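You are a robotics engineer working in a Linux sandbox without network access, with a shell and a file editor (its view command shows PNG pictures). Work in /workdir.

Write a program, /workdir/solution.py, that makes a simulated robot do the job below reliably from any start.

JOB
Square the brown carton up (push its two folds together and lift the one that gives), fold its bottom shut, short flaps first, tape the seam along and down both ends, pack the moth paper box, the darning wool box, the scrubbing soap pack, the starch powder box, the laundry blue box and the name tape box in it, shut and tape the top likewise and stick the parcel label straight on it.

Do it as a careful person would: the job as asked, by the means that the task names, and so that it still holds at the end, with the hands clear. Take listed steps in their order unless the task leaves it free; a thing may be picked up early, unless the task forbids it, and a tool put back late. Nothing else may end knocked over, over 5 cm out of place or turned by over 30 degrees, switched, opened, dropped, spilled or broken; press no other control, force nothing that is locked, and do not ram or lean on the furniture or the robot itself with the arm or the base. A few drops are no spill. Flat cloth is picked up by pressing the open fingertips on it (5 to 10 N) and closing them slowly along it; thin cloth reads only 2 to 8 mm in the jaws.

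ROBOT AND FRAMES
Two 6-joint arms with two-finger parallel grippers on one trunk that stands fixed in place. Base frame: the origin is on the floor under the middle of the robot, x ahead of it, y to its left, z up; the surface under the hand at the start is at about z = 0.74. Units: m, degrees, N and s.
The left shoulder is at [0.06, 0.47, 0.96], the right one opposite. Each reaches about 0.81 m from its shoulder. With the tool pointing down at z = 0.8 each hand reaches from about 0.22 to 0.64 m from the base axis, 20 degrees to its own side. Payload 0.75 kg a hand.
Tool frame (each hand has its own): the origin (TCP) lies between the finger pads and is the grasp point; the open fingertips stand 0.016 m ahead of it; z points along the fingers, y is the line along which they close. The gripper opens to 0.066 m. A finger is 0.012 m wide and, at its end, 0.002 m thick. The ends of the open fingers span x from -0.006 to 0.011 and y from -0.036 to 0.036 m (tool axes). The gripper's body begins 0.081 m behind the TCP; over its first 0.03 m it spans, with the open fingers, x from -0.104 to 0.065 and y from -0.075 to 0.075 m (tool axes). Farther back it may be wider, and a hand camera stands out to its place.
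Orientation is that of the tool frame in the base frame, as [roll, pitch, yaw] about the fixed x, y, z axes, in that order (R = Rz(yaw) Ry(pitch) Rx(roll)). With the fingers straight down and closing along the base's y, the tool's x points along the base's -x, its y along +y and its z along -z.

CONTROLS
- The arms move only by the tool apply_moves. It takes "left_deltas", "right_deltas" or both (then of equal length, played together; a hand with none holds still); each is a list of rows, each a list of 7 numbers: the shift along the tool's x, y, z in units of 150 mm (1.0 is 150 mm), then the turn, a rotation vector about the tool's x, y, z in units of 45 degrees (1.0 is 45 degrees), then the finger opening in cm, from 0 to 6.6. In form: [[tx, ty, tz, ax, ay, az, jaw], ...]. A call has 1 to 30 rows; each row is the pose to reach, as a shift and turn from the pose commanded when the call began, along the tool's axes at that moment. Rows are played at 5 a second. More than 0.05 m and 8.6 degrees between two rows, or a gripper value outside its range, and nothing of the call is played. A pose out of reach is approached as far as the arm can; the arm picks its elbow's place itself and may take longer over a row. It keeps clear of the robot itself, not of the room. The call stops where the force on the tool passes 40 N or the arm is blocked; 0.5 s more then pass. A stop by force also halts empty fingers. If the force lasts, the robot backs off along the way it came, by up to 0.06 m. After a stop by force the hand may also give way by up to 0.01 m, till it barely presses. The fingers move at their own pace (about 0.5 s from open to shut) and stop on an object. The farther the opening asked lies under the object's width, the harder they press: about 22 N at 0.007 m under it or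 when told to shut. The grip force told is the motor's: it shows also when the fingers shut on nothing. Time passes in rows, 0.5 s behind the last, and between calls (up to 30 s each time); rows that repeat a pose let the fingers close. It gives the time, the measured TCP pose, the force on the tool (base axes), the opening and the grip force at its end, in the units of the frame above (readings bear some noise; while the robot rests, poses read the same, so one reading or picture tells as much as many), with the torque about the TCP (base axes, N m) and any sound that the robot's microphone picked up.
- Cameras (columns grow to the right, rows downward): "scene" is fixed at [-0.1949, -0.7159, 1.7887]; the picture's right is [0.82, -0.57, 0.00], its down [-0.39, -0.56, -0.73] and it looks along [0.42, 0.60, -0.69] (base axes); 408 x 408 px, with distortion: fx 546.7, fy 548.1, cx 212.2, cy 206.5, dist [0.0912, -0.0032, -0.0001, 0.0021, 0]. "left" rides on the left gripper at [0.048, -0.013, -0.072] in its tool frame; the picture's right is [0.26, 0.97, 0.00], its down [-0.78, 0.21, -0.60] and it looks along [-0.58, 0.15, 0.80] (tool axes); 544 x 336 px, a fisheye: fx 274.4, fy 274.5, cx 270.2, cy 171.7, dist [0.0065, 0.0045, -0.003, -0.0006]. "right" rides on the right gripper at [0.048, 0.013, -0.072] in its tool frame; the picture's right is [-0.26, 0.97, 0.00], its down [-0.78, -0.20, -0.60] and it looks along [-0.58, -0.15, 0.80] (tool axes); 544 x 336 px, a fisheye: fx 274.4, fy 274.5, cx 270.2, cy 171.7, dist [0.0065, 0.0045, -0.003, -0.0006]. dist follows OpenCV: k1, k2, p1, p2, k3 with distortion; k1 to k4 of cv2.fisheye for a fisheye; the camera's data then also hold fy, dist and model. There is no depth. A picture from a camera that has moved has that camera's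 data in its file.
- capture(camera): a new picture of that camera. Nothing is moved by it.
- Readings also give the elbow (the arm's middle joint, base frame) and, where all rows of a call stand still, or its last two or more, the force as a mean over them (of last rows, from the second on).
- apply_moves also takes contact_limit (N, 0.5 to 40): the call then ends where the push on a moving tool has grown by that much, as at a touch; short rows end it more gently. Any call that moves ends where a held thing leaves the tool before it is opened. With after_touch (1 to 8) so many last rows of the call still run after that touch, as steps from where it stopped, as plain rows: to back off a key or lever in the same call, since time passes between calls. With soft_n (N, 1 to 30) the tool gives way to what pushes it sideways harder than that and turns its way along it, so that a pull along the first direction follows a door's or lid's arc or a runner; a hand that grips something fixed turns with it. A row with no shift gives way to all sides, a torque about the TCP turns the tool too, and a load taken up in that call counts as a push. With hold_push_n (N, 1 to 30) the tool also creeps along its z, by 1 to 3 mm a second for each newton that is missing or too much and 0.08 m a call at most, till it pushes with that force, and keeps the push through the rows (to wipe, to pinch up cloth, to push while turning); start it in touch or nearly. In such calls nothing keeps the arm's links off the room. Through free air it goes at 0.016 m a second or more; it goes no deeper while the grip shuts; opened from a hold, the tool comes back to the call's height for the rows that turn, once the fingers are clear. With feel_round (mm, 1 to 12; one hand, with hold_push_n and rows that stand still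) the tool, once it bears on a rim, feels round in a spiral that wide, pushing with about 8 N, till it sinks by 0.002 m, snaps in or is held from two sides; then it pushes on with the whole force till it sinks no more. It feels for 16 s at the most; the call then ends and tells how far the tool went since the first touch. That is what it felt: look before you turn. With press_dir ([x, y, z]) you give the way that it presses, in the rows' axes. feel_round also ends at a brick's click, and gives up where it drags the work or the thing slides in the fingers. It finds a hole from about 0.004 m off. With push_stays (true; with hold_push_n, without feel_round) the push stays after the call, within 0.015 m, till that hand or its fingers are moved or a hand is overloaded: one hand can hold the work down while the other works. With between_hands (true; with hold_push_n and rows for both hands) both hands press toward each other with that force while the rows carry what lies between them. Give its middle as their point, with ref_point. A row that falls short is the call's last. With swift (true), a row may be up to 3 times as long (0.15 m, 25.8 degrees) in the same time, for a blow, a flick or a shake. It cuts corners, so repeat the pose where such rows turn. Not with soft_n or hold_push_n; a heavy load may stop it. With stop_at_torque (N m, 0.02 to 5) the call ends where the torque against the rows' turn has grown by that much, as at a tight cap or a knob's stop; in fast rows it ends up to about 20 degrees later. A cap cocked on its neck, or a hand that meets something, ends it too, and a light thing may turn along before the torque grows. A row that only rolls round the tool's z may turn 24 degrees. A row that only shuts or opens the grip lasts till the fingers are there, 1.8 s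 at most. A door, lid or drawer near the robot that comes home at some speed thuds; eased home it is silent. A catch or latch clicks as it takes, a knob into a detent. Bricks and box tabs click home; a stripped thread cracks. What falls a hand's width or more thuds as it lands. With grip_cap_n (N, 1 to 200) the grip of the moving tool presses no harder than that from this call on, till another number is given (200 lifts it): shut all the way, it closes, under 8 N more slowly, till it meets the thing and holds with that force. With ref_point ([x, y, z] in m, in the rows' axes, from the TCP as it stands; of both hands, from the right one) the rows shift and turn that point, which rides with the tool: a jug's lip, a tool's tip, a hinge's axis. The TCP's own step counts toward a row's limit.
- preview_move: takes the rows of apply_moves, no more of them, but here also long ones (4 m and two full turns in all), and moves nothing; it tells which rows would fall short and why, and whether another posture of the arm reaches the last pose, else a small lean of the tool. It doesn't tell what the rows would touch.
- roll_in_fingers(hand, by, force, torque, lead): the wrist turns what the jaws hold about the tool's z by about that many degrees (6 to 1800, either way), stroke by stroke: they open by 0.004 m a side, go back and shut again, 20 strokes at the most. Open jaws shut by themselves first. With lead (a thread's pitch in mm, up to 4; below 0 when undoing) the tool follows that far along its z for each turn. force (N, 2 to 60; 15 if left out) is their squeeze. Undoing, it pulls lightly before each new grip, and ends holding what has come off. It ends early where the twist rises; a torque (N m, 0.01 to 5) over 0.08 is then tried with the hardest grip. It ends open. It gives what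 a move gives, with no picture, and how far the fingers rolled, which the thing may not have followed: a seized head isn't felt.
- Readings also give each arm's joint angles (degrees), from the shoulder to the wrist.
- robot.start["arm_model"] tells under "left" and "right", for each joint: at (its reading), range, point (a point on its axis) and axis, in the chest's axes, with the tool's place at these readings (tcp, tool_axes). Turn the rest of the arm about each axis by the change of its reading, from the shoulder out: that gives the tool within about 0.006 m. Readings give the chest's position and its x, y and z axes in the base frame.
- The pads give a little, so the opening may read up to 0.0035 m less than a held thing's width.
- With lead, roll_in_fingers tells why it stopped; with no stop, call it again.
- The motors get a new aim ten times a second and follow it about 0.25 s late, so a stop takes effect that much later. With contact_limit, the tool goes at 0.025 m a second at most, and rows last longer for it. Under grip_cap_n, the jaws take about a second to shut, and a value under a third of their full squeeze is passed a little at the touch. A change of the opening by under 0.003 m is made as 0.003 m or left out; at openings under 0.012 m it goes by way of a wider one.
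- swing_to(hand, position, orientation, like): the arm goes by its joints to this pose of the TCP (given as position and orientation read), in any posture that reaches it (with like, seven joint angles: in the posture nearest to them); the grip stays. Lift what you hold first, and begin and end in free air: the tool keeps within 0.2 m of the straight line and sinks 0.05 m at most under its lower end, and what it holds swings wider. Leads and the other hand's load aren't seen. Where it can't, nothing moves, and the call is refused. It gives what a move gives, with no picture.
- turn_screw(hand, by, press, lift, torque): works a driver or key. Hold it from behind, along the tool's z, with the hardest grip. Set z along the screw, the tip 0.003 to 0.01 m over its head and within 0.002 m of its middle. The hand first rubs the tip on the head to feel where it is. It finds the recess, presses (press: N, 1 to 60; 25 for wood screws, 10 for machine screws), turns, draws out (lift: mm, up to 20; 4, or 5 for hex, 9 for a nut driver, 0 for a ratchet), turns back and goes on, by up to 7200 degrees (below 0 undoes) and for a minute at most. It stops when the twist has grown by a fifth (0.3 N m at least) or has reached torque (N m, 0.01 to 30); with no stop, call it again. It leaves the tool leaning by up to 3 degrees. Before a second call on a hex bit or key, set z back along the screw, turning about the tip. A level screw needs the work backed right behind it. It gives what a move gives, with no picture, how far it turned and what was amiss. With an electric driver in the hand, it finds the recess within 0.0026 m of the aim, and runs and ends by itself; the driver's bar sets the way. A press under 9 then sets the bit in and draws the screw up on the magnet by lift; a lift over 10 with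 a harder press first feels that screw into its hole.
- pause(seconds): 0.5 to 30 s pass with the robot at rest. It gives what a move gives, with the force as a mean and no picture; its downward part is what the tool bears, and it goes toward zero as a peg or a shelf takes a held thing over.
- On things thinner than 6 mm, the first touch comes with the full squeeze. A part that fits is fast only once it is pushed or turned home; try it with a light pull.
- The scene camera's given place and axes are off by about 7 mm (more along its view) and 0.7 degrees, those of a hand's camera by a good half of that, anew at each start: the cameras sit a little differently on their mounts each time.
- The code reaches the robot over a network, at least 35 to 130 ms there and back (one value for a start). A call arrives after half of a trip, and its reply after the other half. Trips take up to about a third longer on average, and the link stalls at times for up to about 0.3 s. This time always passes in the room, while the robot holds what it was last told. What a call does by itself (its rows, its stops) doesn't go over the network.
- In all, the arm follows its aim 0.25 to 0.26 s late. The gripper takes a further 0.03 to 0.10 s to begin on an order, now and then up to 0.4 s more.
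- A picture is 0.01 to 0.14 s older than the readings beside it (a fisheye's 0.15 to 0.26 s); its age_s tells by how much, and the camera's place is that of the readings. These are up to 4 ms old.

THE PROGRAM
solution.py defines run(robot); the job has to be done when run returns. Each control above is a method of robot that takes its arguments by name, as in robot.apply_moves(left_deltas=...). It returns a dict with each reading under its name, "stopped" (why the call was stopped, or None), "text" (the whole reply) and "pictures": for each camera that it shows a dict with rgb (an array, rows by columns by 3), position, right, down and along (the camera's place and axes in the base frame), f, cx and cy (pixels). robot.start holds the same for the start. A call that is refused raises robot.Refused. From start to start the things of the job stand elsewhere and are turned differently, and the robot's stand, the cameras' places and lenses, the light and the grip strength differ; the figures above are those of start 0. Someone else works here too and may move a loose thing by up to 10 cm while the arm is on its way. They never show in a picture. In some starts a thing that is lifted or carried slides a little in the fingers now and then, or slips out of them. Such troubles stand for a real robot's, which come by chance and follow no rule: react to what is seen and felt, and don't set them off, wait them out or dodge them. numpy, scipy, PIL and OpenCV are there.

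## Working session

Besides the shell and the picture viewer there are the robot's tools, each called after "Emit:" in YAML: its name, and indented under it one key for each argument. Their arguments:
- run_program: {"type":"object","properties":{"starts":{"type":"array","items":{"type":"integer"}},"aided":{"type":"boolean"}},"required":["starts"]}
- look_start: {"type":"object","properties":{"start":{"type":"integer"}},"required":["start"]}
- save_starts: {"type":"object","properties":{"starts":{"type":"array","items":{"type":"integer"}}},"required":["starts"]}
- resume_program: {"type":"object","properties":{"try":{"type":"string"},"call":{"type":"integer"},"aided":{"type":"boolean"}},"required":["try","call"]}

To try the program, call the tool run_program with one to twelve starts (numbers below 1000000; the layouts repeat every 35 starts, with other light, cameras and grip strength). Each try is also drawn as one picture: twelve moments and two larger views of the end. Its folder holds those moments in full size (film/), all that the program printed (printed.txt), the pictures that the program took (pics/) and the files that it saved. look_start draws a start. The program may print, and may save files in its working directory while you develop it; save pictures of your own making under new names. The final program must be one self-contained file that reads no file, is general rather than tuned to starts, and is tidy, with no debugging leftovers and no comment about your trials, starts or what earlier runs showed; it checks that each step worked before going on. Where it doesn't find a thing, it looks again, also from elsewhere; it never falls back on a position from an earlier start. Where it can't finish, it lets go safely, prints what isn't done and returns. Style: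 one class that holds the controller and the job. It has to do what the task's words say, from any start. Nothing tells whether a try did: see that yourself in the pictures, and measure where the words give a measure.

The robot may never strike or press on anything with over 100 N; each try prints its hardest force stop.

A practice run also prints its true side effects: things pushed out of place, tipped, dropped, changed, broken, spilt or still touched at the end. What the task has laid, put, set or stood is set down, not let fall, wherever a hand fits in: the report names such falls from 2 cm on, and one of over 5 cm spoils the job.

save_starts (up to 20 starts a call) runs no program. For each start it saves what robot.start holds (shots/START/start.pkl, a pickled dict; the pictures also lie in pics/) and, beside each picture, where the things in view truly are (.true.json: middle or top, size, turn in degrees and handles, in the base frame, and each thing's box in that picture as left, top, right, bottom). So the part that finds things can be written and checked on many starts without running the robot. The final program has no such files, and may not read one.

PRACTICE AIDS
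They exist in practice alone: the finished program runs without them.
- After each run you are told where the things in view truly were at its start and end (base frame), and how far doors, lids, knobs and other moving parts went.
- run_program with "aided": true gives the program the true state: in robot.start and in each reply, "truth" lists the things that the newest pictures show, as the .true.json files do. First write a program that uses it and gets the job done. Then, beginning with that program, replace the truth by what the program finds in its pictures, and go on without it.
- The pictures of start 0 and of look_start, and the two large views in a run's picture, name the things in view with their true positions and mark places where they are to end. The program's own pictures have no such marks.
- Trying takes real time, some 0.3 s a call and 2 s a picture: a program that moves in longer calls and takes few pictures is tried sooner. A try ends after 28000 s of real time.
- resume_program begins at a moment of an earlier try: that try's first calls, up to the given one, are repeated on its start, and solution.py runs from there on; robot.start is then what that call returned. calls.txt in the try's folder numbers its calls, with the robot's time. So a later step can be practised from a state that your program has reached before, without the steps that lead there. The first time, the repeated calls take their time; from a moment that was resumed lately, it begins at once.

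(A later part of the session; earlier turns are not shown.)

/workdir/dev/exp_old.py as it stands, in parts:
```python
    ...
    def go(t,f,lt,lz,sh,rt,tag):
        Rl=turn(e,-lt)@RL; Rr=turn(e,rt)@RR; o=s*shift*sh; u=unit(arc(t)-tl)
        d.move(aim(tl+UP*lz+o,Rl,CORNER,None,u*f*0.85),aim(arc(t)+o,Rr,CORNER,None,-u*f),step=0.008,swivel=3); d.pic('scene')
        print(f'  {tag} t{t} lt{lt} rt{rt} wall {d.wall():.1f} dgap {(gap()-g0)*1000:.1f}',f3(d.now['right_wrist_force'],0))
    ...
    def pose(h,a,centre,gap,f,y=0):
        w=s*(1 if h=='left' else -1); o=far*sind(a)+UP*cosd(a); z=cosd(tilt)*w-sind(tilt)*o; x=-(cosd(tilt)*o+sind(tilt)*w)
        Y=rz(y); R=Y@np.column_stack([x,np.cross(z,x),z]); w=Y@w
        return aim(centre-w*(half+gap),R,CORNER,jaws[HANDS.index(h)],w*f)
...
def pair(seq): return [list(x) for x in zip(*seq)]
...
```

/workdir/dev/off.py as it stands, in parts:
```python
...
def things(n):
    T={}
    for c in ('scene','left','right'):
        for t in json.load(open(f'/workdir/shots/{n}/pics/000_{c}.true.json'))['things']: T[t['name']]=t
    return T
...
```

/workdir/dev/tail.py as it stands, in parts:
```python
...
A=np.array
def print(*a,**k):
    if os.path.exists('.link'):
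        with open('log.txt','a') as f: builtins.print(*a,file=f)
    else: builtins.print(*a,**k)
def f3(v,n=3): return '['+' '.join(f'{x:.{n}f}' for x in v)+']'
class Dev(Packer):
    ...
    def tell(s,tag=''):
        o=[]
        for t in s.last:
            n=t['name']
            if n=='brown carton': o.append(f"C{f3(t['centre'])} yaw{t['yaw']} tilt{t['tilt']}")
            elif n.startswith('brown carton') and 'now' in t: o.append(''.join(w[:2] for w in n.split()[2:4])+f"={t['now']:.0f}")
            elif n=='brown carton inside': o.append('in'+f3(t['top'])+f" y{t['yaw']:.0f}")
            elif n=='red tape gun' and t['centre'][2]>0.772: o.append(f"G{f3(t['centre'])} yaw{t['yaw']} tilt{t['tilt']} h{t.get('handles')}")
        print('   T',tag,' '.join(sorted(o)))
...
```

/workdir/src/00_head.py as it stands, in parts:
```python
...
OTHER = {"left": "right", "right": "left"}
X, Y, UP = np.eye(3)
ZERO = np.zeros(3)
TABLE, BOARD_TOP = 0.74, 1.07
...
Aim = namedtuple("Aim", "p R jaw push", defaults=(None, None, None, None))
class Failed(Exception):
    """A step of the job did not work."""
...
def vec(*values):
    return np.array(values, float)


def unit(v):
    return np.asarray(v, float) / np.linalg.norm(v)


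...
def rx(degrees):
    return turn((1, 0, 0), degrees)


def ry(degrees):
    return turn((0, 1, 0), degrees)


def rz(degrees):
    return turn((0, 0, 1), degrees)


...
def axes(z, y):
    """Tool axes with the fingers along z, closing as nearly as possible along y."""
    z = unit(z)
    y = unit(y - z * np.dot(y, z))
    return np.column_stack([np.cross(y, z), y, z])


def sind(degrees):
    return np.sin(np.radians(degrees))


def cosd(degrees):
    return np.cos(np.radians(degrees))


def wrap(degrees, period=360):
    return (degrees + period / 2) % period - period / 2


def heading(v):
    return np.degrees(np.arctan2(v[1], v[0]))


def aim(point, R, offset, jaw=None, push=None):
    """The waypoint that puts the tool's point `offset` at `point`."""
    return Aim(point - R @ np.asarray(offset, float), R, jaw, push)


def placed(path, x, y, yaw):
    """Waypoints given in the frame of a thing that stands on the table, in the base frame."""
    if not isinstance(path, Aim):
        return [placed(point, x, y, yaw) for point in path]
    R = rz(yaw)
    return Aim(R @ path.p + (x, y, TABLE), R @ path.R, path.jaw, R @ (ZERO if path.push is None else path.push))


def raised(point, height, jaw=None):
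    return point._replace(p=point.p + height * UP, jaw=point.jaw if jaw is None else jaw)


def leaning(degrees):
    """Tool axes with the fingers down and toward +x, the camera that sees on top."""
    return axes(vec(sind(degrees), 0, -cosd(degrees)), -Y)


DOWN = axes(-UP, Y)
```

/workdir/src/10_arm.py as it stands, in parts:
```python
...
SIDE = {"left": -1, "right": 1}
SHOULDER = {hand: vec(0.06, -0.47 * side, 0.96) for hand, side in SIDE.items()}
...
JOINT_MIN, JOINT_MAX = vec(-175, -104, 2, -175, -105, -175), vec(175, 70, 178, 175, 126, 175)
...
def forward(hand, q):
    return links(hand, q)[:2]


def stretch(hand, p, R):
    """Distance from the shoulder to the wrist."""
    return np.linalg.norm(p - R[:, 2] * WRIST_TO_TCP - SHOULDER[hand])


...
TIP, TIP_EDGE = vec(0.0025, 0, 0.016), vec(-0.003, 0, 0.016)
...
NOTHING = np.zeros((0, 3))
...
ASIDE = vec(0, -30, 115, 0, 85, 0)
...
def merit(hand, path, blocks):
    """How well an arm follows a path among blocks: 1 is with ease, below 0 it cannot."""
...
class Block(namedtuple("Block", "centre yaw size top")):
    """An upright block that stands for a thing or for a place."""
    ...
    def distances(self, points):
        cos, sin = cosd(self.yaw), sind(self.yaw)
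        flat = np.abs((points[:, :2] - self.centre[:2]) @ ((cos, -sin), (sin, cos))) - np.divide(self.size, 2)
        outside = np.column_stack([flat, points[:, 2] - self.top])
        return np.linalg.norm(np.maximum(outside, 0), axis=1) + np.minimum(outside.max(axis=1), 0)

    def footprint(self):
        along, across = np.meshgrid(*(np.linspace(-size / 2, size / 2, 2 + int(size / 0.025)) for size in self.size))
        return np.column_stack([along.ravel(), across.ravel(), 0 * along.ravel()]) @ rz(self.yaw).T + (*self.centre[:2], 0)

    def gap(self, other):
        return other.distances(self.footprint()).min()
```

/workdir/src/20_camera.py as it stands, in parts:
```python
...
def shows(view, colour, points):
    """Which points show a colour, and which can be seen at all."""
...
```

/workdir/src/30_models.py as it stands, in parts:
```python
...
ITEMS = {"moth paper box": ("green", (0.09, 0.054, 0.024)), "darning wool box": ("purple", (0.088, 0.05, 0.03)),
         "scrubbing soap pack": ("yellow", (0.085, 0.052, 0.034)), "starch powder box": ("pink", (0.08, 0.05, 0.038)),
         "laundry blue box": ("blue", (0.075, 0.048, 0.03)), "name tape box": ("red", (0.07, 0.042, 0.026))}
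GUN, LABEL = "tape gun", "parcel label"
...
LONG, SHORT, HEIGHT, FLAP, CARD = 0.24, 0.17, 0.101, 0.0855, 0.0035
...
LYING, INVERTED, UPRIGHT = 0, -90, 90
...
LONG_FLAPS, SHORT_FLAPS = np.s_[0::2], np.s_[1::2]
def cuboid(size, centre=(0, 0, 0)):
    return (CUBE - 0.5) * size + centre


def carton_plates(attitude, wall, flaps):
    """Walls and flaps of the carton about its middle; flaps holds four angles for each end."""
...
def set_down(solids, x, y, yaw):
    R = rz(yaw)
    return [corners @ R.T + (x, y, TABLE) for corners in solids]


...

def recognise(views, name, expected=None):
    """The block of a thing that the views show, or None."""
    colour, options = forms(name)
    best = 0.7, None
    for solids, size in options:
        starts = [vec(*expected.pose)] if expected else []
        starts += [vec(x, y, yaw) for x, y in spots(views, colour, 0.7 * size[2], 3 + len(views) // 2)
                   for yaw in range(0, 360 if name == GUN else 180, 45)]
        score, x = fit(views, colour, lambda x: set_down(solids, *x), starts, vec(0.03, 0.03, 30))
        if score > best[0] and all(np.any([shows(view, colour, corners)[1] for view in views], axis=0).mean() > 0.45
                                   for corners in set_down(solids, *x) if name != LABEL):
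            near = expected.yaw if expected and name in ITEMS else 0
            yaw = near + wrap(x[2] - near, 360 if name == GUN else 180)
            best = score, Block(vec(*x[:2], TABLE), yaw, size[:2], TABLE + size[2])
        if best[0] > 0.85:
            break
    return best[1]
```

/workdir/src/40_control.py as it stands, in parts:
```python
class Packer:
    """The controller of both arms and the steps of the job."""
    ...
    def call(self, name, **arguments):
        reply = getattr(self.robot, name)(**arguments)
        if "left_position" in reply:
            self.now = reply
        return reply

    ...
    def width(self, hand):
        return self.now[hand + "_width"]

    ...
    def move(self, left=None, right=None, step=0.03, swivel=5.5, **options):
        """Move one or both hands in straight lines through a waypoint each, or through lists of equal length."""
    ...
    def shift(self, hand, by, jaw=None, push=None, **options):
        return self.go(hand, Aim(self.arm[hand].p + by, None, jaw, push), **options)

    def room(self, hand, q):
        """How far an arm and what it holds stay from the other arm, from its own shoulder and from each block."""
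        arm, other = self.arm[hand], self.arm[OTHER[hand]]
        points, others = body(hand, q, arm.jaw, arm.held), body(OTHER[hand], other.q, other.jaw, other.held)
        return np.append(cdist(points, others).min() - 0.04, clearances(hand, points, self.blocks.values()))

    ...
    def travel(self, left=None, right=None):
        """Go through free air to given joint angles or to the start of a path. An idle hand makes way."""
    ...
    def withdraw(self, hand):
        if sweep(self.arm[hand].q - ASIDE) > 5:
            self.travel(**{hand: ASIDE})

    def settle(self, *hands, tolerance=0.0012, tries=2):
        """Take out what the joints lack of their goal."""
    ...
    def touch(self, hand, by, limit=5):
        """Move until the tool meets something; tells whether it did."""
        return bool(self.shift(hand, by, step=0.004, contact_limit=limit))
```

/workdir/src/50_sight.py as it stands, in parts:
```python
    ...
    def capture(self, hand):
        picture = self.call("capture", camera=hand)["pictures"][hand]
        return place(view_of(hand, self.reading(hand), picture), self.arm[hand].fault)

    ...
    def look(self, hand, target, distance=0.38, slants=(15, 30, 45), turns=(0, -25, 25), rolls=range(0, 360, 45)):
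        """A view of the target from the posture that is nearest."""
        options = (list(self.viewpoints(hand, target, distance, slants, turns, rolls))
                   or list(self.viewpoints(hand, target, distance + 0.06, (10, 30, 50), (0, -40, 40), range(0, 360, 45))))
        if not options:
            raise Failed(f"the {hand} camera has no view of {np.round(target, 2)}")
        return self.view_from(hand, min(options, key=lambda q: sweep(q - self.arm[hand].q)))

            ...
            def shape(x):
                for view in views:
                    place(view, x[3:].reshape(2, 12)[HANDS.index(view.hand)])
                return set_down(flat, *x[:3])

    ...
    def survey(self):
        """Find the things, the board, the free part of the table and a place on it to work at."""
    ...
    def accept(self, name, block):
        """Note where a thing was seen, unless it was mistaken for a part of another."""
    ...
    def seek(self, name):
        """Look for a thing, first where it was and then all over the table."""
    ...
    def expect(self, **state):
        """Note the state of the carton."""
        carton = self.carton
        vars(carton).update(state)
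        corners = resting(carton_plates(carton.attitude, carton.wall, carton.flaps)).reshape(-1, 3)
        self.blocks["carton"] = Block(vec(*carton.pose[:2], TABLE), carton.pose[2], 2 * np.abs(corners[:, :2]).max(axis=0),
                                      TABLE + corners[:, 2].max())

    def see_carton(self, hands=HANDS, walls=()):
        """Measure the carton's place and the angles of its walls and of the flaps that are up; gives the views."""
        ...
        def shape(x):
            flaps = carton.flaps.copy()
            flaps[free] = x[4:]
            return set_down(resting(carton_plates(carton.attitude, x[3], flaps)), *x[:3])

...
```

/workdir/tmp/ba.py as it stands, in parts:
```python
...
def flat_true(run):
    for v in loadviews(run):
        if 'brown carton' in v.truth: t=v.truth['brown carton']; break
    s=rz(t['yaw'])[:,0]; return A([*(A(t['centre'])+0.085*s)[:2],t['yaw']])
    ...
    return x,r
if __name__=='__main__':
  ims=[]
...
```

```bash
cd /workdir && python3 - <<'E'
s=open('src/30_models.py').read()
s=s.replace('''        if score > best[0] and all(np.any([shows(view, colour, corners)[1] for view in views], axis=0).mean() > 0.45
                                   for corners in set_down(solids, *x) if name != LABEL):''','''        if score > best[0] and any(in_plain_sight(view, colour, set_down(solids, *x)) for view in views):''')
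s=s.replace('''def recognise(views''','''def in_plain_sight(view, colour, solids):
    """Whether each of the solids is near and shows most of itself."""
    for corners in solids:
        middle = corners.mean(axis=0)
        if np.linalg.norm(middle - view.origin) > 0.55 or shows(view, colour, middle + 0.7 * (corners - middle))[0].mean() < 0.6:
            return False
    return True


def recognise(views''')
open('src/30_models.py','w').write(s)
E
cat > src/35_poses.py <<'E'


# ---------------------------------------------------------------- the hands' poses at the things
# All are in the frame of the thing: on the table under its middle, x along its length. Those at the carton
# are for the left hand at its -x end; turned by 180 degrees they serve the right hand.

def squeeze_aim(hand, attitude, roll, hold, height, gap=0.0, force=0.0):
    """Open fingers on a short wall; `hold` is their place on it in the carton's axes."""
    side = rz(180 * HANDS.index(hand))
    tilt = np.interp(attitude, (INVERTED, LYING, UPRIGHT), (10, 0, 17))
    point = rx(attitude) @ hold + height * UP - side @ X * (LONG / 2 + CARD + gap)
    return aim(point, rx(attitude + roll) @ side @ ry(tilt) @ axes(X, Y), TIP, 4.5, side @ X * force)


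def short_flap_aim(hinge, angle, radius=0.06, force=0.0):
    """The shut fingertips on the outside of a short flap."""
    outside = vec(-cosd(angle), 0, sind(angle))
    point = vec(0.0015 - LONG / 2, 0, hinge) + radius * vec(sind(angle), 0, cosd(angle)) + 0.004 * outside
    return aim(point, leaning(np.interp(angle, (120, 150), (20, 3))), TIP, 0, -outside * force)


def long_flap_aim(hinge, angle, side, force=0.0, gap=0.0):
    """The shut fingers on the far long flap, outside it (side 1) or inside (-1).

    Their flank bears on its edge while it is steep, their tips on its face after that."""
    along, face = vec(0, -sind(angle), cosd(angle)), side * vec(0, cosd(angle), sind(angle))
    on_edge = FLAP * along + 0.02 * (X - UP) + side * (0.016 + gap) * Y
    on_face = 0.06 * along + 0.003 * face
    point = vec(0, SHORT / 2 - 0.0015, hinge) + on_edge + np.clip((side * angle - 35) / 45, 0, 1) * (on_face - on_edge)
    return aim(point, leaning(45), TIP, 0, -force * vec(0, 0.6 * face[1], max(face[2], 0.3)))


def couple_aims(azimuth, distance, lever, height):
    """Two fingertips on opposite walls, off their middles; the left one's wall faces `azimuth`."""
    point = rz(azimuth) @ vec(distance, lever, 0)
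    return [aim(side * point + height * UP, axes(vec(0, -side, -1), side * X), TIP, 0) for side in (1, -1)]


# Held by its handle, the gun sinks nose down till the handle lies on the camera's housing.
GUN_GRIP, GUN_DROOP = Aim(vec(-0.055, -0.0175, 0.026), DOWN, 5.0), 41
GUN_IN_TOOL = ry(GUN_DROOP) @ DOWN
GUN_ROLLER = GUN_IN_TOOL @ vec(0.201, -0.0335, 0)


def roller_aim(x, z, slope, push=ZERO):
    """The gun's roller on the line of the seam; it travels toward -x, the handle `slope` degrees up from there."""
    nose, flank = vec(cosd(slope), 0, -sind(slope)), vec(sind(slope), 0, cosd(slope))
    return aim(vec(x, 0, z), np.column_stack([nose, flank, np.cross(nose, flank)]) @ GUN_IN_TOOL.T, GUN_ROLLER, 0, push)


def item_grip(block, lean, offset=0.0, flip=0):
    """Fingers across an item, `offset` along it and leaning toward its -x end, or the other way round."""
    depth = min(0.02, block.top - TABLE - 0.009)
    point = aim(vec(offset, 0, block.top - TABLE - depth), ry(-lean) @ DOWN, TIP)
    return Aim(rz(flip) @ point.p, rz(flip) @ point.R, min(6.6, 100 * block.size[1] + 2.2))


# The items' places in the carton, in the order of the job: along it, across it, and the items underneath.
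SLOTS = ((0.05, -1, ()), (-0.05, -1, ()), (0.05, 1, ()), (-0.05, 1, ()), (0.0, -1, (0, 1)), (0.0, 1, (2, 3)))


def packing_grip(hand, block, slot, flip):
    """The grip that keeps a hand clear of the carton's ends at an item's place."""
    along = -SIDE[hand] * slot[0]
    return item_grip(block, 15 + 140 * along, -0.4 * along, flip)


def way_in(grip, pose):
    return placed([raised(grip, 0.09), raised(grip, 0.035), grip], *pose)
E
cat > src/60_job.py <<'E'

    # ------------------------------------------------------------ taking and putting down

    def obstacles(self, *ignored):
        return [block for name, block in self.blocks.items() if name not in ignored]

    def take(self, name, choose, width, force):
        """Grip a thing where it is seen just before. choose() gives the hand and its grip, which are returned."""
        for _ in range(6):
            hand, grip = choose()
            before = self.blocks[name]
            self.withdraw(OTHER[hand])
            self.travel(**{hand: [point._replace(jaw=6.6) for point in way_in(grip, before.pose)]})
            if not self.accept(name, recognise([self.capture(hand)], name, before)):
                self.seek(name)
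            block = self.blocks[name]
            if (np.linalg.norm(block.centre - before.centre) > 0.02 or abs(wrap(block.yaw - before.yaw)) > 10
                    or block.size != before.size):
                continue
            high, low, there = way_in(grip, block.pose)
            self.go(hand, low)
            self.settle(hand)
            if not self.go(hand, there, step=0.005, contact_limit=12):
                self.settle(hand)
                self.grip(hand, 0, 8, grip_cap_n=force)
                if abs(self.width(hand) - width(block)) < 0.006:
                    return hand, grip
                self.grip(hand, grip.jaw)
            self.go(hand, high)
        raise Failed(f"the {name} could not be gripped")

    def lift_item(self, name, choose):
        hand, grip = self.take(name, choose, lambda block: block.size[1], 10)
        block, arm = self.blocks[name], self.arm[hand]
        height = block.top - TABLE
        arm.held = (cuboid((*block.size, height), UP * height / 2) - grip.p) @ grip.R
        if self.shift(hand, 0.1 * UP, step=0.02) or self.width(hand) < 0.012:
            raise Failed(f"the {name} slipped out")
        return hand, grip

    def release(self, hand, jaw):
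        self.grip(hand, jaw)
        self.arm[hand].held, self.arm[hand].load = NOTHING, None

    def lower(self, hand, point):
        """Set down what a hand holds, at this waypoint or where it meets something before it."""
        self.settle(hand)
        self.go(hand, point._replace(jaw=None), step=0.005, contact_limit=7)

    def vacant(self, block, ignored, margin):
        """Whether a block would stand on the free table, away from all things and from where the carton needs room."""
        points = block.footprint()
        cells = np.rint((points[:, :2] - MAP[0, 0, :2]) / 0.005).astype(int)
        return ((cells >= 0).all() and (cells < MAP.shape[:2]).all() and self.free[tuple(cells.T)].mean() > 0.9
                and all(other.distances(points).min() > margin for other in self.obstacles("table", ignored))
                and not self.in_the_way(block))

    def in_the_way(self, block):
        """Whether a block stands where the carton or the hands at it will pass."""
        carton, bench = self.carton, self.bench
        places = [Block(bench, bench[2], (0.36, 0.34), TABLE), Block(bench, bench[2], (0.54, 0.12), TABLE)]
        if carton.attitude == LYING and carton.wall < 45:
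            middle, along = vec(*carton.pose[:2], 0), rz(carton.pose[2])[:, 0]
            squared = vec(*(middle - 0.02 * along)[:2], carton.pose[2])
            places.append(Block(middle - 0.025 * rz(carton.pose[2])[:, 1], carton.pose[2], (0.52, 0.09), TABLE))
            places += [Block(pose, pose[2], (0.29, 0.3), TABLE) for pose in np.linspace(squared, bench, 5)]
        return any(block.gap(place) < 0 for place in places)

    def packing_choice(self, name, block):
        """The merit, hand and grip with which an item is best taken to be packed."""
        blocks = self.obstacles(name, "carton") + [Block(self.bench, self.bench[2], (0.27, 0.29), TABLE + 0.19)]
        slot = SLOTS[list(ITEMS).index(name)]
        grips = [(hand, packing_grip(hand, block, slot, flip)) for hand in HANDS for flip in (0, 180)]
        return max(((merit(hand, way_in(grip, block.pose), blocks), hand, grip) for hand, grip in grips),
                   key=lambda option: option[0])

    def plan_move(self, name):
        """A hand, a grip and a place for an item from which it is easy to pack."""
        block, blocks = self.blocks[name], self.obstacles(name)
        grips = [(merit(hand, way_in(grip, block.pose), blocks) - abs(lean) / 200, hand, grip)
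                 for hand in HANDS for lean in range(-45, 61, 15) for flip in (0, 180)
                 for grip in [item_grip(block, lean, 0, flip)]]
        grips = [option[1:] for option in sorted(grips, key=lambda option: -option[0])[:4] if option[0] > 0]
        places = [vec(x, y, TABLE) for x in np.arange(0.3, 0.67, 0.03) for y in np.arange(-0.66, 0.7, 0.03)]
        places.sort(key=lambda place: np.linalg.norm(place - vec(0.45, np.copysign(0.42, place[1]), TABLE)) + (place[1] < 0))
        for margin, (hand, grip), place in itertools.product((0.05, 0.03), grips, places):
            for turned in (0, -30, 30, -60, 60, 90, -90) if np.linalg.norm(place - SHOULDER[hand]) < 0.7 else ():
                there = block._replace(centre=place, yaw=heading(place - SHOULDER[hand]) + turned - heading(-grip.R[:, 0]))
                if (self.vacant(there, name, margin) and merit(hand, way_in(grip, there.pose), blocks) > 0.7
                        and self.packing_choice(name, there)[0] > 0.8):
                    return hand, grip, there
        raise Failed(f"there is no better place for the {name}")

    def move_item(self, name):
        plan = SimpleNamespace()

        def choose():
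            plan.hand, plan.grip, plan.there = self.plan_move(name)
            return plan.hand, plan.grip

        hand, grip = self.lift_item(name, choose)
        path = way_in(grip._replace(jaw=0), plan.there.pose)
        self.travel(**{hand: path})
        self.go(hand, raised(path[-1], 0.012))
        self.lower(hand, raised(path[-1], -0.002))
        self.release(hand, grip.jaw)
        self.go(hand, raised(path[0], 0, grip.jaw))
        self.blocks[name] = plan.there

    def take_gun(self):
        self.take(GUN, lambda: ("right", GUN_GRIP), lambda block: 0.021, 200)
        arm = self.arm["right"]
        arm.load = 3.5, 0.085 * GUN_IN_TOOL[:, 0]
        arm.held = vec((0.2, 0, 0), (0.2, -0.04, 0), (0.1, 0.07, 0), (0.1, -0.045, 0), (-0.1, 0, 0)) @ GUN_IN_TOOL.T
        if self.shift("right", 0.05 * UP, step=0.006) or self.shift("right", 0.16 * UP, step=0.012) or self.width("right") < 0.012:
            raise Failed("the tape gun slipped out")

    def put_gun(self, block):
        """Set the gun's nose down and lower its handle about it."""
        arc = [Aim(GUN_GRIP.p + 0.2 * vec(1 - cosd(angle), 0, sind(angle)), DOWN, 0) for angle in (GUN_DROOP, 30, 20, 10, 0)]
        path = placed([raised(arc[0], 0.08), raised(arc[0], 0.02), *arc], *block.pose)
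        self.travel(right=path)
        self.go("right", path[1])
        self.settle("right")
        self.go("right", path[2:], step=0.01)
        self.release("right", GUN_GRIP.jaw)
        self.shift("right", 0.12 * UP)
        self.blocks[GUN] = block

    def plan_parking(self):
        """The nearest place for the gun that is out of the way."""
        gun, blocks = self.blocks[GUN], self.obstacles(GUN)
        options = [gun._replace(centre=vec(x, y, TABLE), yaw=yaw) for x in np.arange(0.3, 0.7, 0.03)
                   for y in np.arange(-0.75, -0.2, 0.03) for yaw in range(-105, 76, 15)]
        options.sort(key=lambda there: np.linalg.norm(there.centre - gun.centre) + abs(there.yaw - gun.yaw) / 600)
        for margin, there in itertools.product((0.03, 0.015), options):
            path = placed([raised(GUN_GRIP, 0.2)], *there.pose) + way_in(GUN_GRIP, there.pose)
            if self.vacant(there, GUN, margin) and merit("right", path, blocks) > 0.6:
                return there
        raise Failed("there is no room for the tape gun")

    def make_room(self):
        """Move aside what is in the carton's way, and bring near what could not be packed from where it is."""
        for name in ITEMS:
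            if self.in_the_way(self.blocks[name]) or self.packing_choice(name, self.blocks[name])[0] < 0.5:
                self.move_item(name)
        if self.in_the_way(self.blocks[GUN]):
            there = self.plan_parking()
            self.take_gun()
            self.gun_home = self.blocks[GUN]
            self.put_gun(there)

    # ------------------------------------------------------------ squaring and turning the carton

    def at_carton(self, path, hand="left"):
        x, y, yaw = self.carton.pose
        return placed(path, x, y, yaw + 180 * HANDS.index(hand))

    def both(self, path):
        return [self.at_carton(path, hand) for hand in HANDS]

    def prise(self, height):
        """Push the folds together and lift the right one; tells whether the carton now stands open between the fingers."""
        start, (x, y, yaw) = self.carton.wall, self.carton.pose
        Y0 = rz(yaw)
        along, far = Y0[:, 0], Y0[:, 1]
        fold = vec(x, y, TABLE) - (LONG + SHORT * cosd(start)) / 2 * along - 0.03 * far

        def rise(angle):
            return SHORT * (along * cosd(angle) + UP * sind(angle))

        def fingers(left, right, leans=(0, 0), push=ZERO):
            return (aim(left, Y0 @ leaning(18 + leans[0]) @ rz(180), TIP_EDGE, 0, 0.85 * push),
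                    aim(right, Y0 @ rz(180) @ leaning(22 + leans[1]) @ rz(180), TIP_EDGE, 0, -push))

        left, right = fold - 0.008 * along, fold + (LONG + 0.01) * along + rise(start)
        self.travel(*pair(fingers(left + up * UP, right + up * UP) for up in (0.1, 0.02)))
        self.move(*fingers(left + 0.02 * UP, right + 0.02 * UP))
        self.settle(*HANDS)
        self.touch("left", -0.035 * UP)
        left = self.point("left", TIP_EDGE)
        self.go("left", Aim(push=-3 * UP))
        if start < 8:
            self.touch("right", -0.04 * UP)
            right[2] = self.point("right", TIP_EDGE)[2] + height
            self.shift("right", 0.008 * UP)
        self.go("right", [fingers(left, right - k * along)[1] for k in (0, 0.005)], step=0.004)
        self.settle("right")
        self.go("right", fingers(left, right - 0.022 * along, push=3 * along)[1], step=0.004)
        right[:2] = self.point("right", TIP_EDGE)[:2]
        self.move(Aim(push=13 * along - 3 * UP), fingers(left, right, push=22 * along)[1])
        span = self.span()

        def swing(angle, force, leans=(0, 0), slide=0.0, up=0.006):
            tip = right - 0.005 * along + rise(max(angle, start)) - rise(start)
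            offset = slide * along
            return self.move(*fingers(left + up * UP + offset, tip + offset, leans, force * unit(tip - left)), step=0.008, swivel=3)

        if start < 8:
            for leans in ((0, 0), (-10, -10), (8, -10), (8, 8), (-10, 8), (0, 0)):
                swing(14, 22, leans, up=0.005)
                if span - self.span() > 0.002:
                    break
        swing(24, 12 if start < 24 else 5)
        swing(35, 7 if start < 35 else 4, up=0.008)
        if start < 24 and span - self.span() < 0.008:
            swing(start, 7)
            self.move(*fingers(left - 0.01 * along + 0.01 * UP, right + 0.02 * along + 0.01 * UP), step=0.008)
            self.move(*fingers(left - 0.01 * along + 0.1 * UP, right + 0.02 * along + 0.1 * UP))
            return False
        slide = np.clip((vec(*self.bench[:2], TABLE) - fold) @ along - LONG / 2, 0.06, 0.15)
        swing(55, 4, (8, 8), slide / 2, 0.012)
        swing(75, 3, (18, 16), slide, 0.015)
        swing(97, 2, (28, 23), slide, 0.015)
        middle = self.point("right", TIP_EDGE) + 0.03 * far - (LONG / 2 + CARD + SHORT / 2 * cosd(97)) * along
        self.expect(pose=vec(*middle[:2], yaw), wall=97)
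        return True

    def span(self):
        return np.linalg.norm(self.point("left", TIP_EDGE) - self.point("right", TIP_EDGE))

    def overbend(self, seconds):
        """Lean the open carton over to the left for a while, so that its creases let it stand square."""
        along, wall = rz(self.carton.pose[2])[:, 0], self.carton.wall
        self.go("left", [Aim(self.arm["left"].p - back * along + up * UP, push=ZERO) for back, up in ((0.03, 0.02), (0.07, 0.2))])
        R = leaning(35) @ rz(90)
        top = vec(0.06 + SHORT / 2 * cosd(wall), 0, SHORT + 2 * CARD)
        self.go("left", self.at_carton([aim(top + vec(-0.1, 0, 0.06), R, TIP), aim(top + 0.02 * UP, R, TIP)]))
        if not self.touch("left", -0.05 * UP):
            raise Failed("the carton fell flat again")
        top, R = self.point("left", TIP), self.arm["left"].R
        self.go("left", Aim(push=-6 * UP))
        self.go("right", [Aim(self.arm["right"].p + back * along + up * UP, push=ZERO) for back, up in ((0.04, 0.03), (0.1, 0.11))])

        def arc(angle, force):
            return aim(top + SHORT * (along * (cosd(angle) - cosd(wall)) + UP * (sind(angle) - sind(wall))), R, TIP, 0, -force * UP)

        self.go("left", [arc(angle, 6 if angle < 130 else 3) for angle in range(105, 146, 10)], step=0.01)
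        self.call("pause", seconds=seconds)
        self.go("left", [arc(angle, 1) for angle in range(138, 97, -8)], step=0.015)
        self.shift("left", 0.06 * UP, push=ZERO)

    def square(self):
        seconds = 6
        for height in (0.002, 0.004, 0.0, 0.006, 0.002, 0.004, 0.001, 0.003):
            self.see_carton(walls=(2, 20, 45, 70, 90))
            if 84 < self.carton.wall < 100:
                return
            if self.prise(height):
                self.overbend(seconds)
                seconds = min(30, 2 * seconds)
                self.expect(wall=90)
        raise Failed("the carton does not stay square")

    def handle(self, attitude, roll, hold):
        """Squeeze the carton between the hands, turn it to an attitude and set it down at the work place."""
        carton = self.carton
        start, first = carton.pose.copy(), carton.attitude
        start[2] = self.bench[2] + wrap(start[2] - self.bench[2], 180)

        def stage(share, up=0.0, gap=0.0, force=0.0):
            now = first + share * (attitude - first)
            height = up - carton_plates(now, 90, carton.flaps)[..., 2].min()
            return [placed(squeeze_aim(hand, now, roll, hold, height, gap, force), *(start + share * (self.bench - start)))
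                    for hand in HANDS]

        lift = 0.015 if attitude != first else 0.005
        carrying = [stage(share, lift, 0, 13) for share in np.linspace(0, 1, 10)]
        self.travel(*pair([stage(0, 0.08, 0.04), stage(0, 0, 0.02), *carrying]))
        self.move(*stage(0, 0, 0.02))
        self.settle(*HANDS)
        self.move(*pair([stage(0), stage(0, force=13)]), step=0.008)
        self.move(*pair(carrying), step=0.015)
        self.move(*stage(1, force=13), step=0.005)
        self.move(*pair([stage(1), stage(1, 0, 0.03)]), step=0.01)
        self.move(*stage(1, 0.1, 0.05))
        self.expect(pose=self.bench.copy(), attitude=attitude, wall=90)

    def centre_carton(self, hands=HANDS):
        """See the carton, and bring it back to the work place if it has strayed."""
        for _ in range(3):
            self.see_carton(hands)
            off = self.carton.pose - self.bench
            if np.linalg.norm(off[:2]) < 0.025 and abs(wrap(off[2], 180)) < 9:
                return
            inverted = self.carton.attitude == INVERTED
            self.handle(self.carton.attitude, 90 if inverted else -90, ZERO if inverted else 0.028 * Y)
        raise Failed("the carton does not stay at the work place")

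    def invert(self):
        self.handle(INVERTED, 90, 0.05 * UP)

    def set_upright(self):
        self.centre_carton()
        self.handle(LYING, 90, 0.05 * UP)
        self.see_carton()
        self.handle(UPRIGHT, -90, vec(0, 0.03, 0.05))

    def spin(self):
        """Turn the carton end for end where it stands, in two quarter turns between two fingertips."""
        height = self.rim() - 0.03
        for distance, lever, start in ((SHORT / 2 + 0.0055, 0.09, wrap(self.carton.pose[2] + 90, 180)), (LONG / 2 + 0.0055, 0.06, 0)):
            def stage(azimuth, gap=0.0, up=0.0):
                return placed(couple_aims(azimuth, distance + gap + 0.008 * cosd(azimuth), lever, height + up), *self.carton.pose[:2], 0)

            path = [stage(start, 0.02, 0.06), stage(start, 0.02), *map(stage, np.linspace(start, 92, 10)),
                    stage(92, 0.02), stage(92, 0.03, 0.06)]
            self.travel(*pair(path))
            self.move(*path[1])
            self.settle(*HANDS)
            self.move(*pair(path[2:-2]), step=0.012)
            self.move(*pair(path[-2:]))
            self.expect(pose=vec(*self.carton.pose[:2], 0 if lever > 0.07 else self.bench[2]))

    # ------------------------------------------------------------ flaps and tape

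    def rim(self):
        """The height above the table of the long flaps' creases at the end that is up."""
        return HEIGHT + (FLAP if self.carton.attitude == INVERTED else CARD / 2)

    def upper_flaps(self):
        return self.carton.flaps[int(self.carton.attitude == UPRIGHT)]

    def fold(self, way_there, way_back, seconds):
        """Both hands bend a flap each, hold it so that the crease sets, and let it spring back."""
        self.travel(*self.both(way_there))
        self.move(*self.both(way_there[1]))
        self.settle(*HANDS)
        self.move(*self.both(way_there[2:]), step=0.012)
        self.call("pause", seconds=seconds)
        self.move(*self.both(way_back), step=0.015)

    def flare(self):
        """Bend the long flaps outward, so that the hand fits in between them."""
        def at(angle, force=0.0, gap=0.0):
            return long_flap_aim(self.rim(), -angle, -1, force, gap)

        self.fold([raised(at(0, gap=0.015), 0.06), at(0, gap=0.015), *(at(angle, 6 * (angle > 0)) for angle in range(0, 61, 10))],
                  [*map(at, range(50, 9, -10)), raised(at(10), 0.06)], 1)
        self.upper_flaps()[LONG_FLAPS] = -25
        self.expect()

    def fold_short_flaps(self, farthest, seconds):
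        def at(angle, radius=0.06, force=0.0):
            return short_flap_aim(self.rim() - CARD, angle, radius, force)

        start = self.upper_flaps()[SHORT_FLAPS].min()
        self.fold([raised(at(start - 25, 0.07), 0.06), at(start - 25, 0.07),
                   *(at(angle, force=4.5 * (angle > start)) for angle in np.linspace(start, farthest, 11))],
                  [*map(at, np.linspace(farthest - 15, 70, 5)), at(20, 0.13)], seconds)
        self.upper_flaps()[SHORT_FLAPS] = 85
        self.expect()

    def fold_long_flaps(self):
        def at(angle, force=0.0, gap=0.0):
            return long_flap_aim(self.rim(), angle, 1, force, gap)

        start = self.upper_flaps()[LONG_FLAPS].min()
        self.fold([raised(at(start, gap=0.018), 0.06), at(start, gap=0.018),
                   *(at(angle, 6 * (angle > start)) for angle in np.linspace(start, 90, 11))],
                  [*map(at, range(80, 29, -10)), raised(at(30), 0.06)], 15)
        self.upper_flaps()[LONG_FLAPS] = 52
        self.expect()

    def pin(self):
        """Press both long flaps shut with the left hand's open fingers, near the left end."""
        def at(up, force=0.0):
            return aim(vec(-0.07, 0, self.rim() + CARD / 2 + up), leaning(45), TIP, 6.6, -force * UP)

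        self.travel(left=self.at_carton([at(0.085), at(0)]))
        self.settle("left")
        self.go("left", self.at_carton([at(0), at(0, 22)]), step=0.008)
        self.upper_flaps()[LONG_FLAPS] = 90
        self.expect()

    def lay_tape(self):
        """Roll tape up the right end and along the seam to past its middle, and cut it by lifting the gun."""
        top = self.rim() + CARD / 2
        path = self.at_carton([roller_aim(x, top + z, slope, push) for x, z, slope, push in (
            (0.17, 0.06, 105, ZERO), (0.15, -0.048, 105, ZERO), (0.13, -0.048, 105, ZERO), (0.115, -0.048, 105, -6 * X),
            (0.115, -0.003, 105, -6 * X), (0.12, 0.012, 105, -4 * X), (0.12, 0.032, 105, ZERO), (0.09, 0.032, 105, ZERO),
            (0.09, 0.017, 105, -5 * UP), (0.05, 0.017, 110, -5 * UP), (-0.02, 0.017, 115, -5 * UP),
            (-0.02, 0.17, 115, ZERO), (0.2, 0.17, 110, ZERO))])
        self.travel(right=path)
        self.go("right", path[1])
        self.settle("right")
        self.go("right", path[2:-2], step=0.006)
        self.go("right", path[-2], step=0.012)
        self.go("right", path[-1])

    def tape_half(self):
        self.centre_carton()
        self.take_gun()
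        place = self.blocks[GUN]
        self.pin()
        self.lay_tape()
        self.shift("left", 0.1 * UP, push=ZERO)
        self.put_gun(place)

    def seal(self, farthest, seconds):
        """Fold the flaps that are up, the short ones first, and tape the seam from both ends."""
        self.centre_carton()
        self.fold_short_flaps(farthest, seconds)
        self.centre_carton()
        self.fold_long_flaps()
        self.tape_half()
        self.see_carton()
        self.spin()
        self.tape_half()

    # ------------------------------------------------------------ packing and the label

    def pack(self, index):
        name, slot = list(ITEMS)[index], SLOTS[index]
        hand, grip = self.lift_item(name, lambda: self.packing_choice(name, self.blocks[name])[1:])
        block = self.blocks.pop(name)
        height, side = block.top - TABLE, -SIDE[hand]
        floor = 2 * CARD + max([list(ITEMS.values())[under][1][2] for under in slot[2]], default=0)
        along, row, flip = side * slot[0], side * slot[1], rz(heading(-grip.R[:, 0]))

        def at(x, y, z, tilt):
            turned = rx(tilt * row) @ flip
            return self.at_carton(Aim(vec(x, y * row, z) + turned @ (grip.p - UP * height / 2), turned @ grip.R), hand)

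        z = floor + block.size[1] / 2 * sind(20) + height / 2 * cosd(20)
        path = [at(0.4 * along - 0.07, 0, 0.24, 0), at(0.4 * along - 0.02, 0.01, 0.225, 5), at(0.4 * along, 0.025, 0.16, 15),
                at(along, 0.04, z + 0.04, 20), at(along, 0.04, z + 0.012, 20), at(along, 0.04, z, 20)]
        self.travel(**{hand: path})
        self.go(hand, path[1:5], step=0.015)
        self.lower(hand, path[5])
        self.release(hand, 100 * block.size[1] + 0.9)
        self.go(hand, path[3::-1], step=0.015)

    def run(self):
        self.survey()
        self.make_room()
        self.square()
        self.invert()
        self.seal(148, 4)
        self.set_upright()
        self.centre_carton()
        self.flare()
        for index in range(len(ITEMS)):
            self.centre_carton()
            self.pack(index)
        self.seal(130, 25)
E
python3 - <<'E'
s=open('/workdir/src/00_head.py').read()
s=s.replace('''def leaning(degrees):''','''def pair(stages):
    """The two hands' paths from stages that hold a waypoint for each."""
    return [list(path) for path in zip(*stages)]


def leaning(degrees):''').replace("the camera that sees on top","the hand's camera on the +x side")
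open('/workdir/src/00_head.py','w').write(s)
E
python3 - <<'E'
exec(open('/workdir/dev/off.py').read())
old={}; exec(''.join(open(f).read() for f in ['/workdir/src/00_head.py'])+"A=np.array\n"+open('/workdir/dev/exp_old.py').read(),old)
Y0=rz(-80); Yo=rz(10); e=lambda a,b:round(float(np.abs(a-b).max()),3)
print('prise',e(Y0@leaning(18)@rz(180),Yo@rx(-18)@rz(-90)@DOWN),e(Y0@leaning(18),Yo@rx(-18)@rz(-90)@DOWN),e(Y0@rz(180)@leaning(22)@rz(180),Yo@rx(22)@rz(90)@DOWN),e(Y0@rz(180)@leaning(22),Yo@rx(22)@rz(90)@DOWN))
print('over',[e(Y0@leaning(35)@rz(k),Yo@rx(-35)@DOWN) for k in (90,-90)])
print('gun',e(GUN_IN_TOOL,old['gunK']()),e(ry(-41)@DOWN,old['gunK']()))
a=placed(roller_aim(.1,.2,105),0,0,0); b=old['gun_aim'](A([.1,0,.94]),-X,105); print(e(a.p,b.p),e(a.R,b.R))
for ang in (0,50,90):
    a=placed(long_flap_aim(.1,ang,1,6),0,0,0); b=old['edge_aim'](ZERO,-Y,.84,-X,ang,6); print('long',e(a.p,b.p),e(a.R,b.R),e(a.push,b.push),end=' ')
    a=placed(long_flap_aim(.1,-ang,-1,6),0,0,0); b=old['flare_aim'](ZERO,-Y,.84,-X,ang,6); print('flare',e(a.p,b.p),e(a.R,b.R),e(a.push,b.push),end=' ')
    a=placed(short_flap_aim(.1,ang,.06,4),0,0,0); b=old['flap2'](ZERO,X,.84,.1185,ang,.06,20,0,4); print('short',e(a.p,b.p),e(a.R,b.R),e(a.push,b.push))
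for h in HANDS:
    a=squeeze_aim(h,0,90,0.05*UP,.1); b=old['sq'](h,X,-90,0,A([0,0,.15]),0,0); print(e(a.p,b.p),e(a.R,b.R))
print([ (e(a.p,b.p),e(a.R,b.R)) for a,b in zip(couple_aims(30,.1,.09,.1),old['couple'](ZERO,.1,30,.1,.09,0))])
print(f3(stretch('left',*placed(short_flap_aim(.183,-25,.07),.39,.015,-88)[:2])*np.ones(1)))
E
```

```text
prise 0.0 1.97 0.0 1.97
over [0.0, 1.97]
gun 0.0 1.312
0.0 0.0
long 0.001 0.0 0.0 flare 0.001 0.0 0.0 short 0.0 0.0 0.0
long 0.0 0.0 0.0 flare 0.006 0.0 0.0 short 0.0 0.0 0.0
long 0.0 0.0 0.0 flare 0.005 0.0 0.0 short 0.0 0.0 0.0
0.0 0.0
0.0 0.0
[(0.0, 0.0), (0.0, 0.0)]
[0.455]
```

```bash
cd /workdir && cat > dev/dry.py <<'E'
"""kinematic dry run on the true layouts"""
exec(open('/workdir/dev/off.py').read())
import inspect,time
class Dry(Packer):
    def __init__(s,n):
        class Rb: start=start(n)
        Packer.__init__(s,Rb); T=things(n); s.w={}; s.rows=0; s.ev=[]; s.wd=0.066
        if 'brown carton' in T: t=T['brown carton']; c=A(t['centre'])+0.085*rz(t['yaw'])[:,0]
        else: t=T['brown carton inside']; c=A(t['top'])+0.085*rz(t['yaw'])[:,0]+0.045*rz(t['yaw'])[:,1]
        s.expect(pose=vec(*c[:2],t['yaw'])); S=rz(t['yaw'])[:,0]
        s.blocks['table']=s.blocks['table']._replace(top=TABLE); s.bench=vec(0.385,0.015,-88)
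        for k,(col,size) in ITEMS.items(): s.blocks[k]=Block(vec(*T[k]['centre'][:2],TABLE),T[k]['yaw'],size[:2],TABLE+size[2])
        l=T[LABEL]; s.accept(LABEL,Block(vec(*l['centre'][:2],TABLE),wrap(l['yaw']+90,180),LABEL_SIZE,TABLE+.075))
        g=T.get('red tape gun') or GUNS.get(n) or dict(centre=[min(.58,c[0]+.1+.2*S[0]),min(-.21,c[1]-.3)],yaw=0); s.blocks[GUN]=Block(vec(*g['centre'][:2],TABLE),g['yaw'],GUN_SIZE[:2],TABLE+.058)
        bx=max(0.7,*(T[k]['centre'][0]+.06 for k in ITEMS if abs(T[k]['centre'][1]-c[1])<.25),0); s.blocks['board']=Block(vec(bx+.15,c[1]),0,(.3,.42),BOARD_TOP)
        s.free=(MAP[...,0]>.29)&(np.abs(MAP[...,1]-c[1]-0.02)<.71)
        s.live=True
    live=False
    def joints(s,h): return s.arm[h].q if s.live else Packer.joints(s,h)
    def width(s,h): return s.wd
    def where(s): return '/'.join([f.function for f in inspect.stack()[2:12] if f.function not in('move','go','shift','play','<module>','run','where','warn','touch','grip','<lambda>','note')][:2][::-1])
    def warn(s,kind,val):
        k=s.where()+':'+kind; s.w[k]=min(s.w.get(k,9e9),val)
    def call(s,name,**kw): return dict(stopped=None,text='')
    def move(s,left=None,right=None,**kw):
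        for h,p in zip(HANDS,(left,right)):
            for a in ([] if p is None else [p] if isinstance(p,Aim) else p):
                if a.p is not None and a.R is not None and stretch(h,a.p,a.R)>0.597: s.warn(h[0]+'reach',-round(stretch(h,a.p,a.R)*1000))
        return Packer.move(s,left,right,**kw)
    def play(s,tracks,**kw):
        f=s.where()
        for rows in zip(*tracks.values()):
            s.rows+=1
            for h,(q,jaw,push) in zip(tracks,rows):
                a=s.arm[h]
                if np.abs(q-a.q).max()>25: s.warn(h[0]+'jump',-round(np.abs(q-a.q).max()))
                if margin(q)<2: s.warn(h[0]+'lim%d'%(1+np.argmin(np.minimum(q-JOINT_MIN,JOINT_MAX-q))),round(margin(q)))
                a.q,a.jaw,a.push=q,jaw,push; a.p,a.R=forward(h,q)
            for h in tracks:
                for k,v in zip(['other','self',*s.blocks],s.room(h,s.arm[h].q)):
                    if k=='other': v+=0.025
                    if v<0 and not(k=='carton' and 'travel' not in f) and not(k==s.target and 'travel' not in f) and not(k=='table' and v>-.012) and not (k==s.target and len(s.arm[h].held)): s.warn(h[0]+'-'+k[:6],round(v*1000))
    target=None
    def settle(s,*h,**k): pass
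    def touch(s,h,by,limit=5): s.shift(h,by*0.5); return True
    def span(s): return 0.4 if s.arm['right'].p[2]>0.77 else 0.42
    def capture(s,h): return None
    def see_carton(s,hands=HANDS,walls=()):
        for h in hands: s.look(h,vec(*s.carton.pose[:2],(TABLE+s.blocks['carton'].top)/2),0.4,(25,40))
    def take(s,name,choose,width,force):
        s.target=name; s.wd=width(s.blocks[name]); r=Packer.take(s,name,choose,width,force); s.ev.append(name[:3]+r[0][0].upper()); return r
def recognise(views,name,expected=None): return expected
GUNS={5:dict(centre=[.593,-.318],yaw=-2),19:dict(centre=[.438,-.23],yaw=15),34:dict(centre=[.474,-.397],yaw=4),12:dict(centre=[.57,-.205],yaw=-5)}
if __name__=='__main__':
    steps=sys.argv[1].split(',')
    for n in map(int,sys.argv[2:]) if len(sys.argv)>2 else range(35):
        d=Dry(n); t=time.time(); d.travel(ASIDE,ASIDE); d.w={}
        try:
            for st in steps: eval('d.'+st+('' if '(' in st else '()').replace(';',','))
        except Failed as e: d.ev.append('FAILED '+str(e))
        print(n,'%.0fs'%(time.time()-t),*d.ev,*[f'{k}={v}' for k,v in d.w.items()])
E
sed -i 's/eval(.d.. + st/X/; s/for st in steps: eval(.*/for st in steps: eval("d."+st.replace(";",",")+("" if "(" in st else "()"))/' dev/dry.py; timeout 550 python3 dev/dry.py make_room,square,invert 2>&1 | cut -c1-260
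```

```text
0 2s scrL staL tapR make_room/take_gun:r-table=-100 make_room/put_gun:rreach=-610 make_room/put_gun:r-table=-105 put_gun/release:r-table=-105 square/prise:rreach=-625 square/prise:rlim2=-3 square/prise:ljump=-35 square/prise:l-self=-5 square/prise:l-stand=-9 p
1 0s darL scrL FAILED there is no better place for the name tape box
2 0s motL FAILED there is no better place for the name tape box
3 1s scrL tapR make_room/take_gun:r-table=-100 make_room/put_gun:r-table=-105 put_gun/release:r-table=-105
4 0s FAILED there is no better place for the moth paper box
5 1s darL staL tapR make_room/take_gun:r-table=-100 make_room/put_gun:r-table=-105 put_gun/release:r-table=-105
6 0s FAILED there is no better place for the name tape box
7 2s darL scrL staL namL tapR make_room/take_gun:r-table=-100 make_room/put_gun:r-table=-105 put_gun/release:r-table=-105
8 0s FAILED there is no better place for the moth paper box
9 2s scrL namL tapR make_room/take_gun:r-table=-100 make_room/put_gun:r-table=-105 put_gun/release:r-table=-105
10 2s darL staL tapR make_room/take_gun:r-table=-100 make_room/put_gun:rreach=-605 make_room/put_gun:r-table=-105 put_gun/release:r-table=-105
11 1s tapR make_room/take_gun:r-table=-100 make_room/put_gun:r-table=-105 put_gun/release:r-table=-105
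12 1s staL tapR make_room/take_gun:r-table=-100 make_room/put_gun:r-table=-105 put_gun/release:r-table=-105
13 0s FAILED there is no better place for the moth paper box
14 0s FAILED there is no better place for the moth paper box
15 0s FAILED there is no better place for the moth paper box
16 1s scrL staL tapR make_room/take_gun:r-table=-100 make_room/put_gun:r-table=-105 put_gun/release:r-table=-105
17 1s scrL tapR make_room/take_gun:r-table=-100 make_room/put_gun:r-table=-105 put_gun/release:r-table=-105 square/overbend:lreach=-610
18 2s motL scrL staL tapR make_room/take_gun:r-table=-100 make_room/put_gun:r-table=-105 put_gun/release:r-table=-105
19 2s motL namL tapR make_room/take_gun:r-table=-100 make_room/put_gun:rreach=-617 make_room/put_gun:r-table=-105 put_gun/release:r-table=-105 square/prise:ljump=-38 square/prise:l-stand=-6 prise/swing:l-stand=-6 prise/swing:ljump=-33 prise/swing:llim6=-4 squa
20 0s FAILED there is no better place for the darning wool box
21 2s motL scrL staL namL tapR make_room/take_gun:r-table=-100 make_room/put_gun:r-table=-105 put_gun/release:r-table=-105
22 0s scrL FAILED there is no better place for the name tape box
23 2s scrL namL tapR make_room/take_gun:r-table=-100 make_room/put_gun:r-table=-105 put_gun/release:r-table=-105
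24 1s namL tapR make_room/take_gun:r-table=-100 make_room/put_gun:r-table=-105 put_gun/release:r-table=-105
25 0s FAILED there is no better place for the moth paper box
26 1s tapR make_room/take_gun:r-table=-100 make_room/put_gun:r-table=-105 put_gun/release:r-table=-105
27 1s staL tapR make_room/take_gun:r-table=-100 make_room/put_gun:r-table=-105 put_gun/release:r-table=-105 invert/handle:rlim2=1
28 1s scrL lauL tapR make_room/take_gun:r-table=-100 make_room/put_gun:rreach=-605 make_room/put_gun:r-table=-105 put_gun/release:r-table=-105
29 0s FAILED there is no better place for the moth paper box
30 0s scrL FAILED there is no better place for the starch powder box
31 1s scrL tapR make_room/take_gun:r-table=-100 make_room/put_gun:r-table=-105 put_gun/release:r-table=-105
32 0s scrL staL FAILED there is no better place for the name tape box
33 0s FAILED there is no better place for the darning wool box
34 0s darL lauL FAILED there is no better place for the name tape box
```

```bash
cd /workdir && python3 - <<'E'
__name__='x'
exec(open('dev/dry.py').read())
for n in range(35):
    d=Dry(n); o=[]
    for name in ITEMS:
        b=d.blocks[name]; way=d.in_the_way(b); pm=d.packing_choice(name,b)
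        if way or pm[0]<.5:
            bl=d.obstacles(name)
            G={h:max((round(float(merit(h,way_in(item_grip(b,l,0,f),b.pose),bl)),1),-abs(l),l) for l in range(-45,61,15) for f in (0,180)) for h in HANDS}
            if G['left'][0]<0.3: o.append(f"{name[:3]}{f3(b.centre[:2],2)} d{np.linalg.norm((b.centre-SHOULDER['left'])[:2]):.2f} rel{wrap(b.yaw-heading(b.centre-SHOULDER['left']),180):.0f} {'W'*way} L{G['left'][0]} R{G['right'][0]},{G['right'][2]}")
    if o: print(n,*o,sep=' | ')
E
```

```text
1 | nam[0.62 0.17] d0.63 rel-67 W L-0.1 R-1.0,0
2 | nam[0.68 0.33] d0.64 rel-81  L-1.0 R-1.0,0
4 | mot[0.68 0.24] d0.66 rel-67  L-1.0 R-1.0,0
6 | nam[0.62 0.14] d0.65 rel-82  L-1.0 R-1.0,0
8 | mot[0.67 0.17] d0.68 rel90  L-1.0 R-1.0,0
13 | mot[0.65 0.25] d0.63 rel-90  L-1.0 R-1.0,0
14 | mot[0.70 0.35] d0.65 rel-75  L-1.0 R-1.0,0 | nam[0.56 -0.04] d0.72 rel-23 W L0.1 R-1.0,0
15 | mot[0.75 0.42] d0.69 rel76  L-1.0 R-1.0,0
20 | dar[0.65 0.42] d0.59 rel89  L-0.0 R-1.0,0
22 | nam[0.64 0.16] d0.66 rel80  L-1.0 R-1.0,0
25 | mot[0.65 0.21] d0.64 rel-90  L-1.0 R-1.0,0
29 | mot[0.68 0.23] d0.67 rel69  L-1.0 R-1.0,0
30 | sta[0.64 0.14] d0.67 rel81 W L-1.0 R-1.0,0
32 | nam[0.65 0.12] d0.69 rel-44  L-0.1 R-1.0,0
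33 | dar[0.67 0.21] d0.66 rel-57  L-0.3 R-1.0,0
34 | nam[0.64 -0.07] d0.79 rel-7 W L-1.0 R-1.0,0
```

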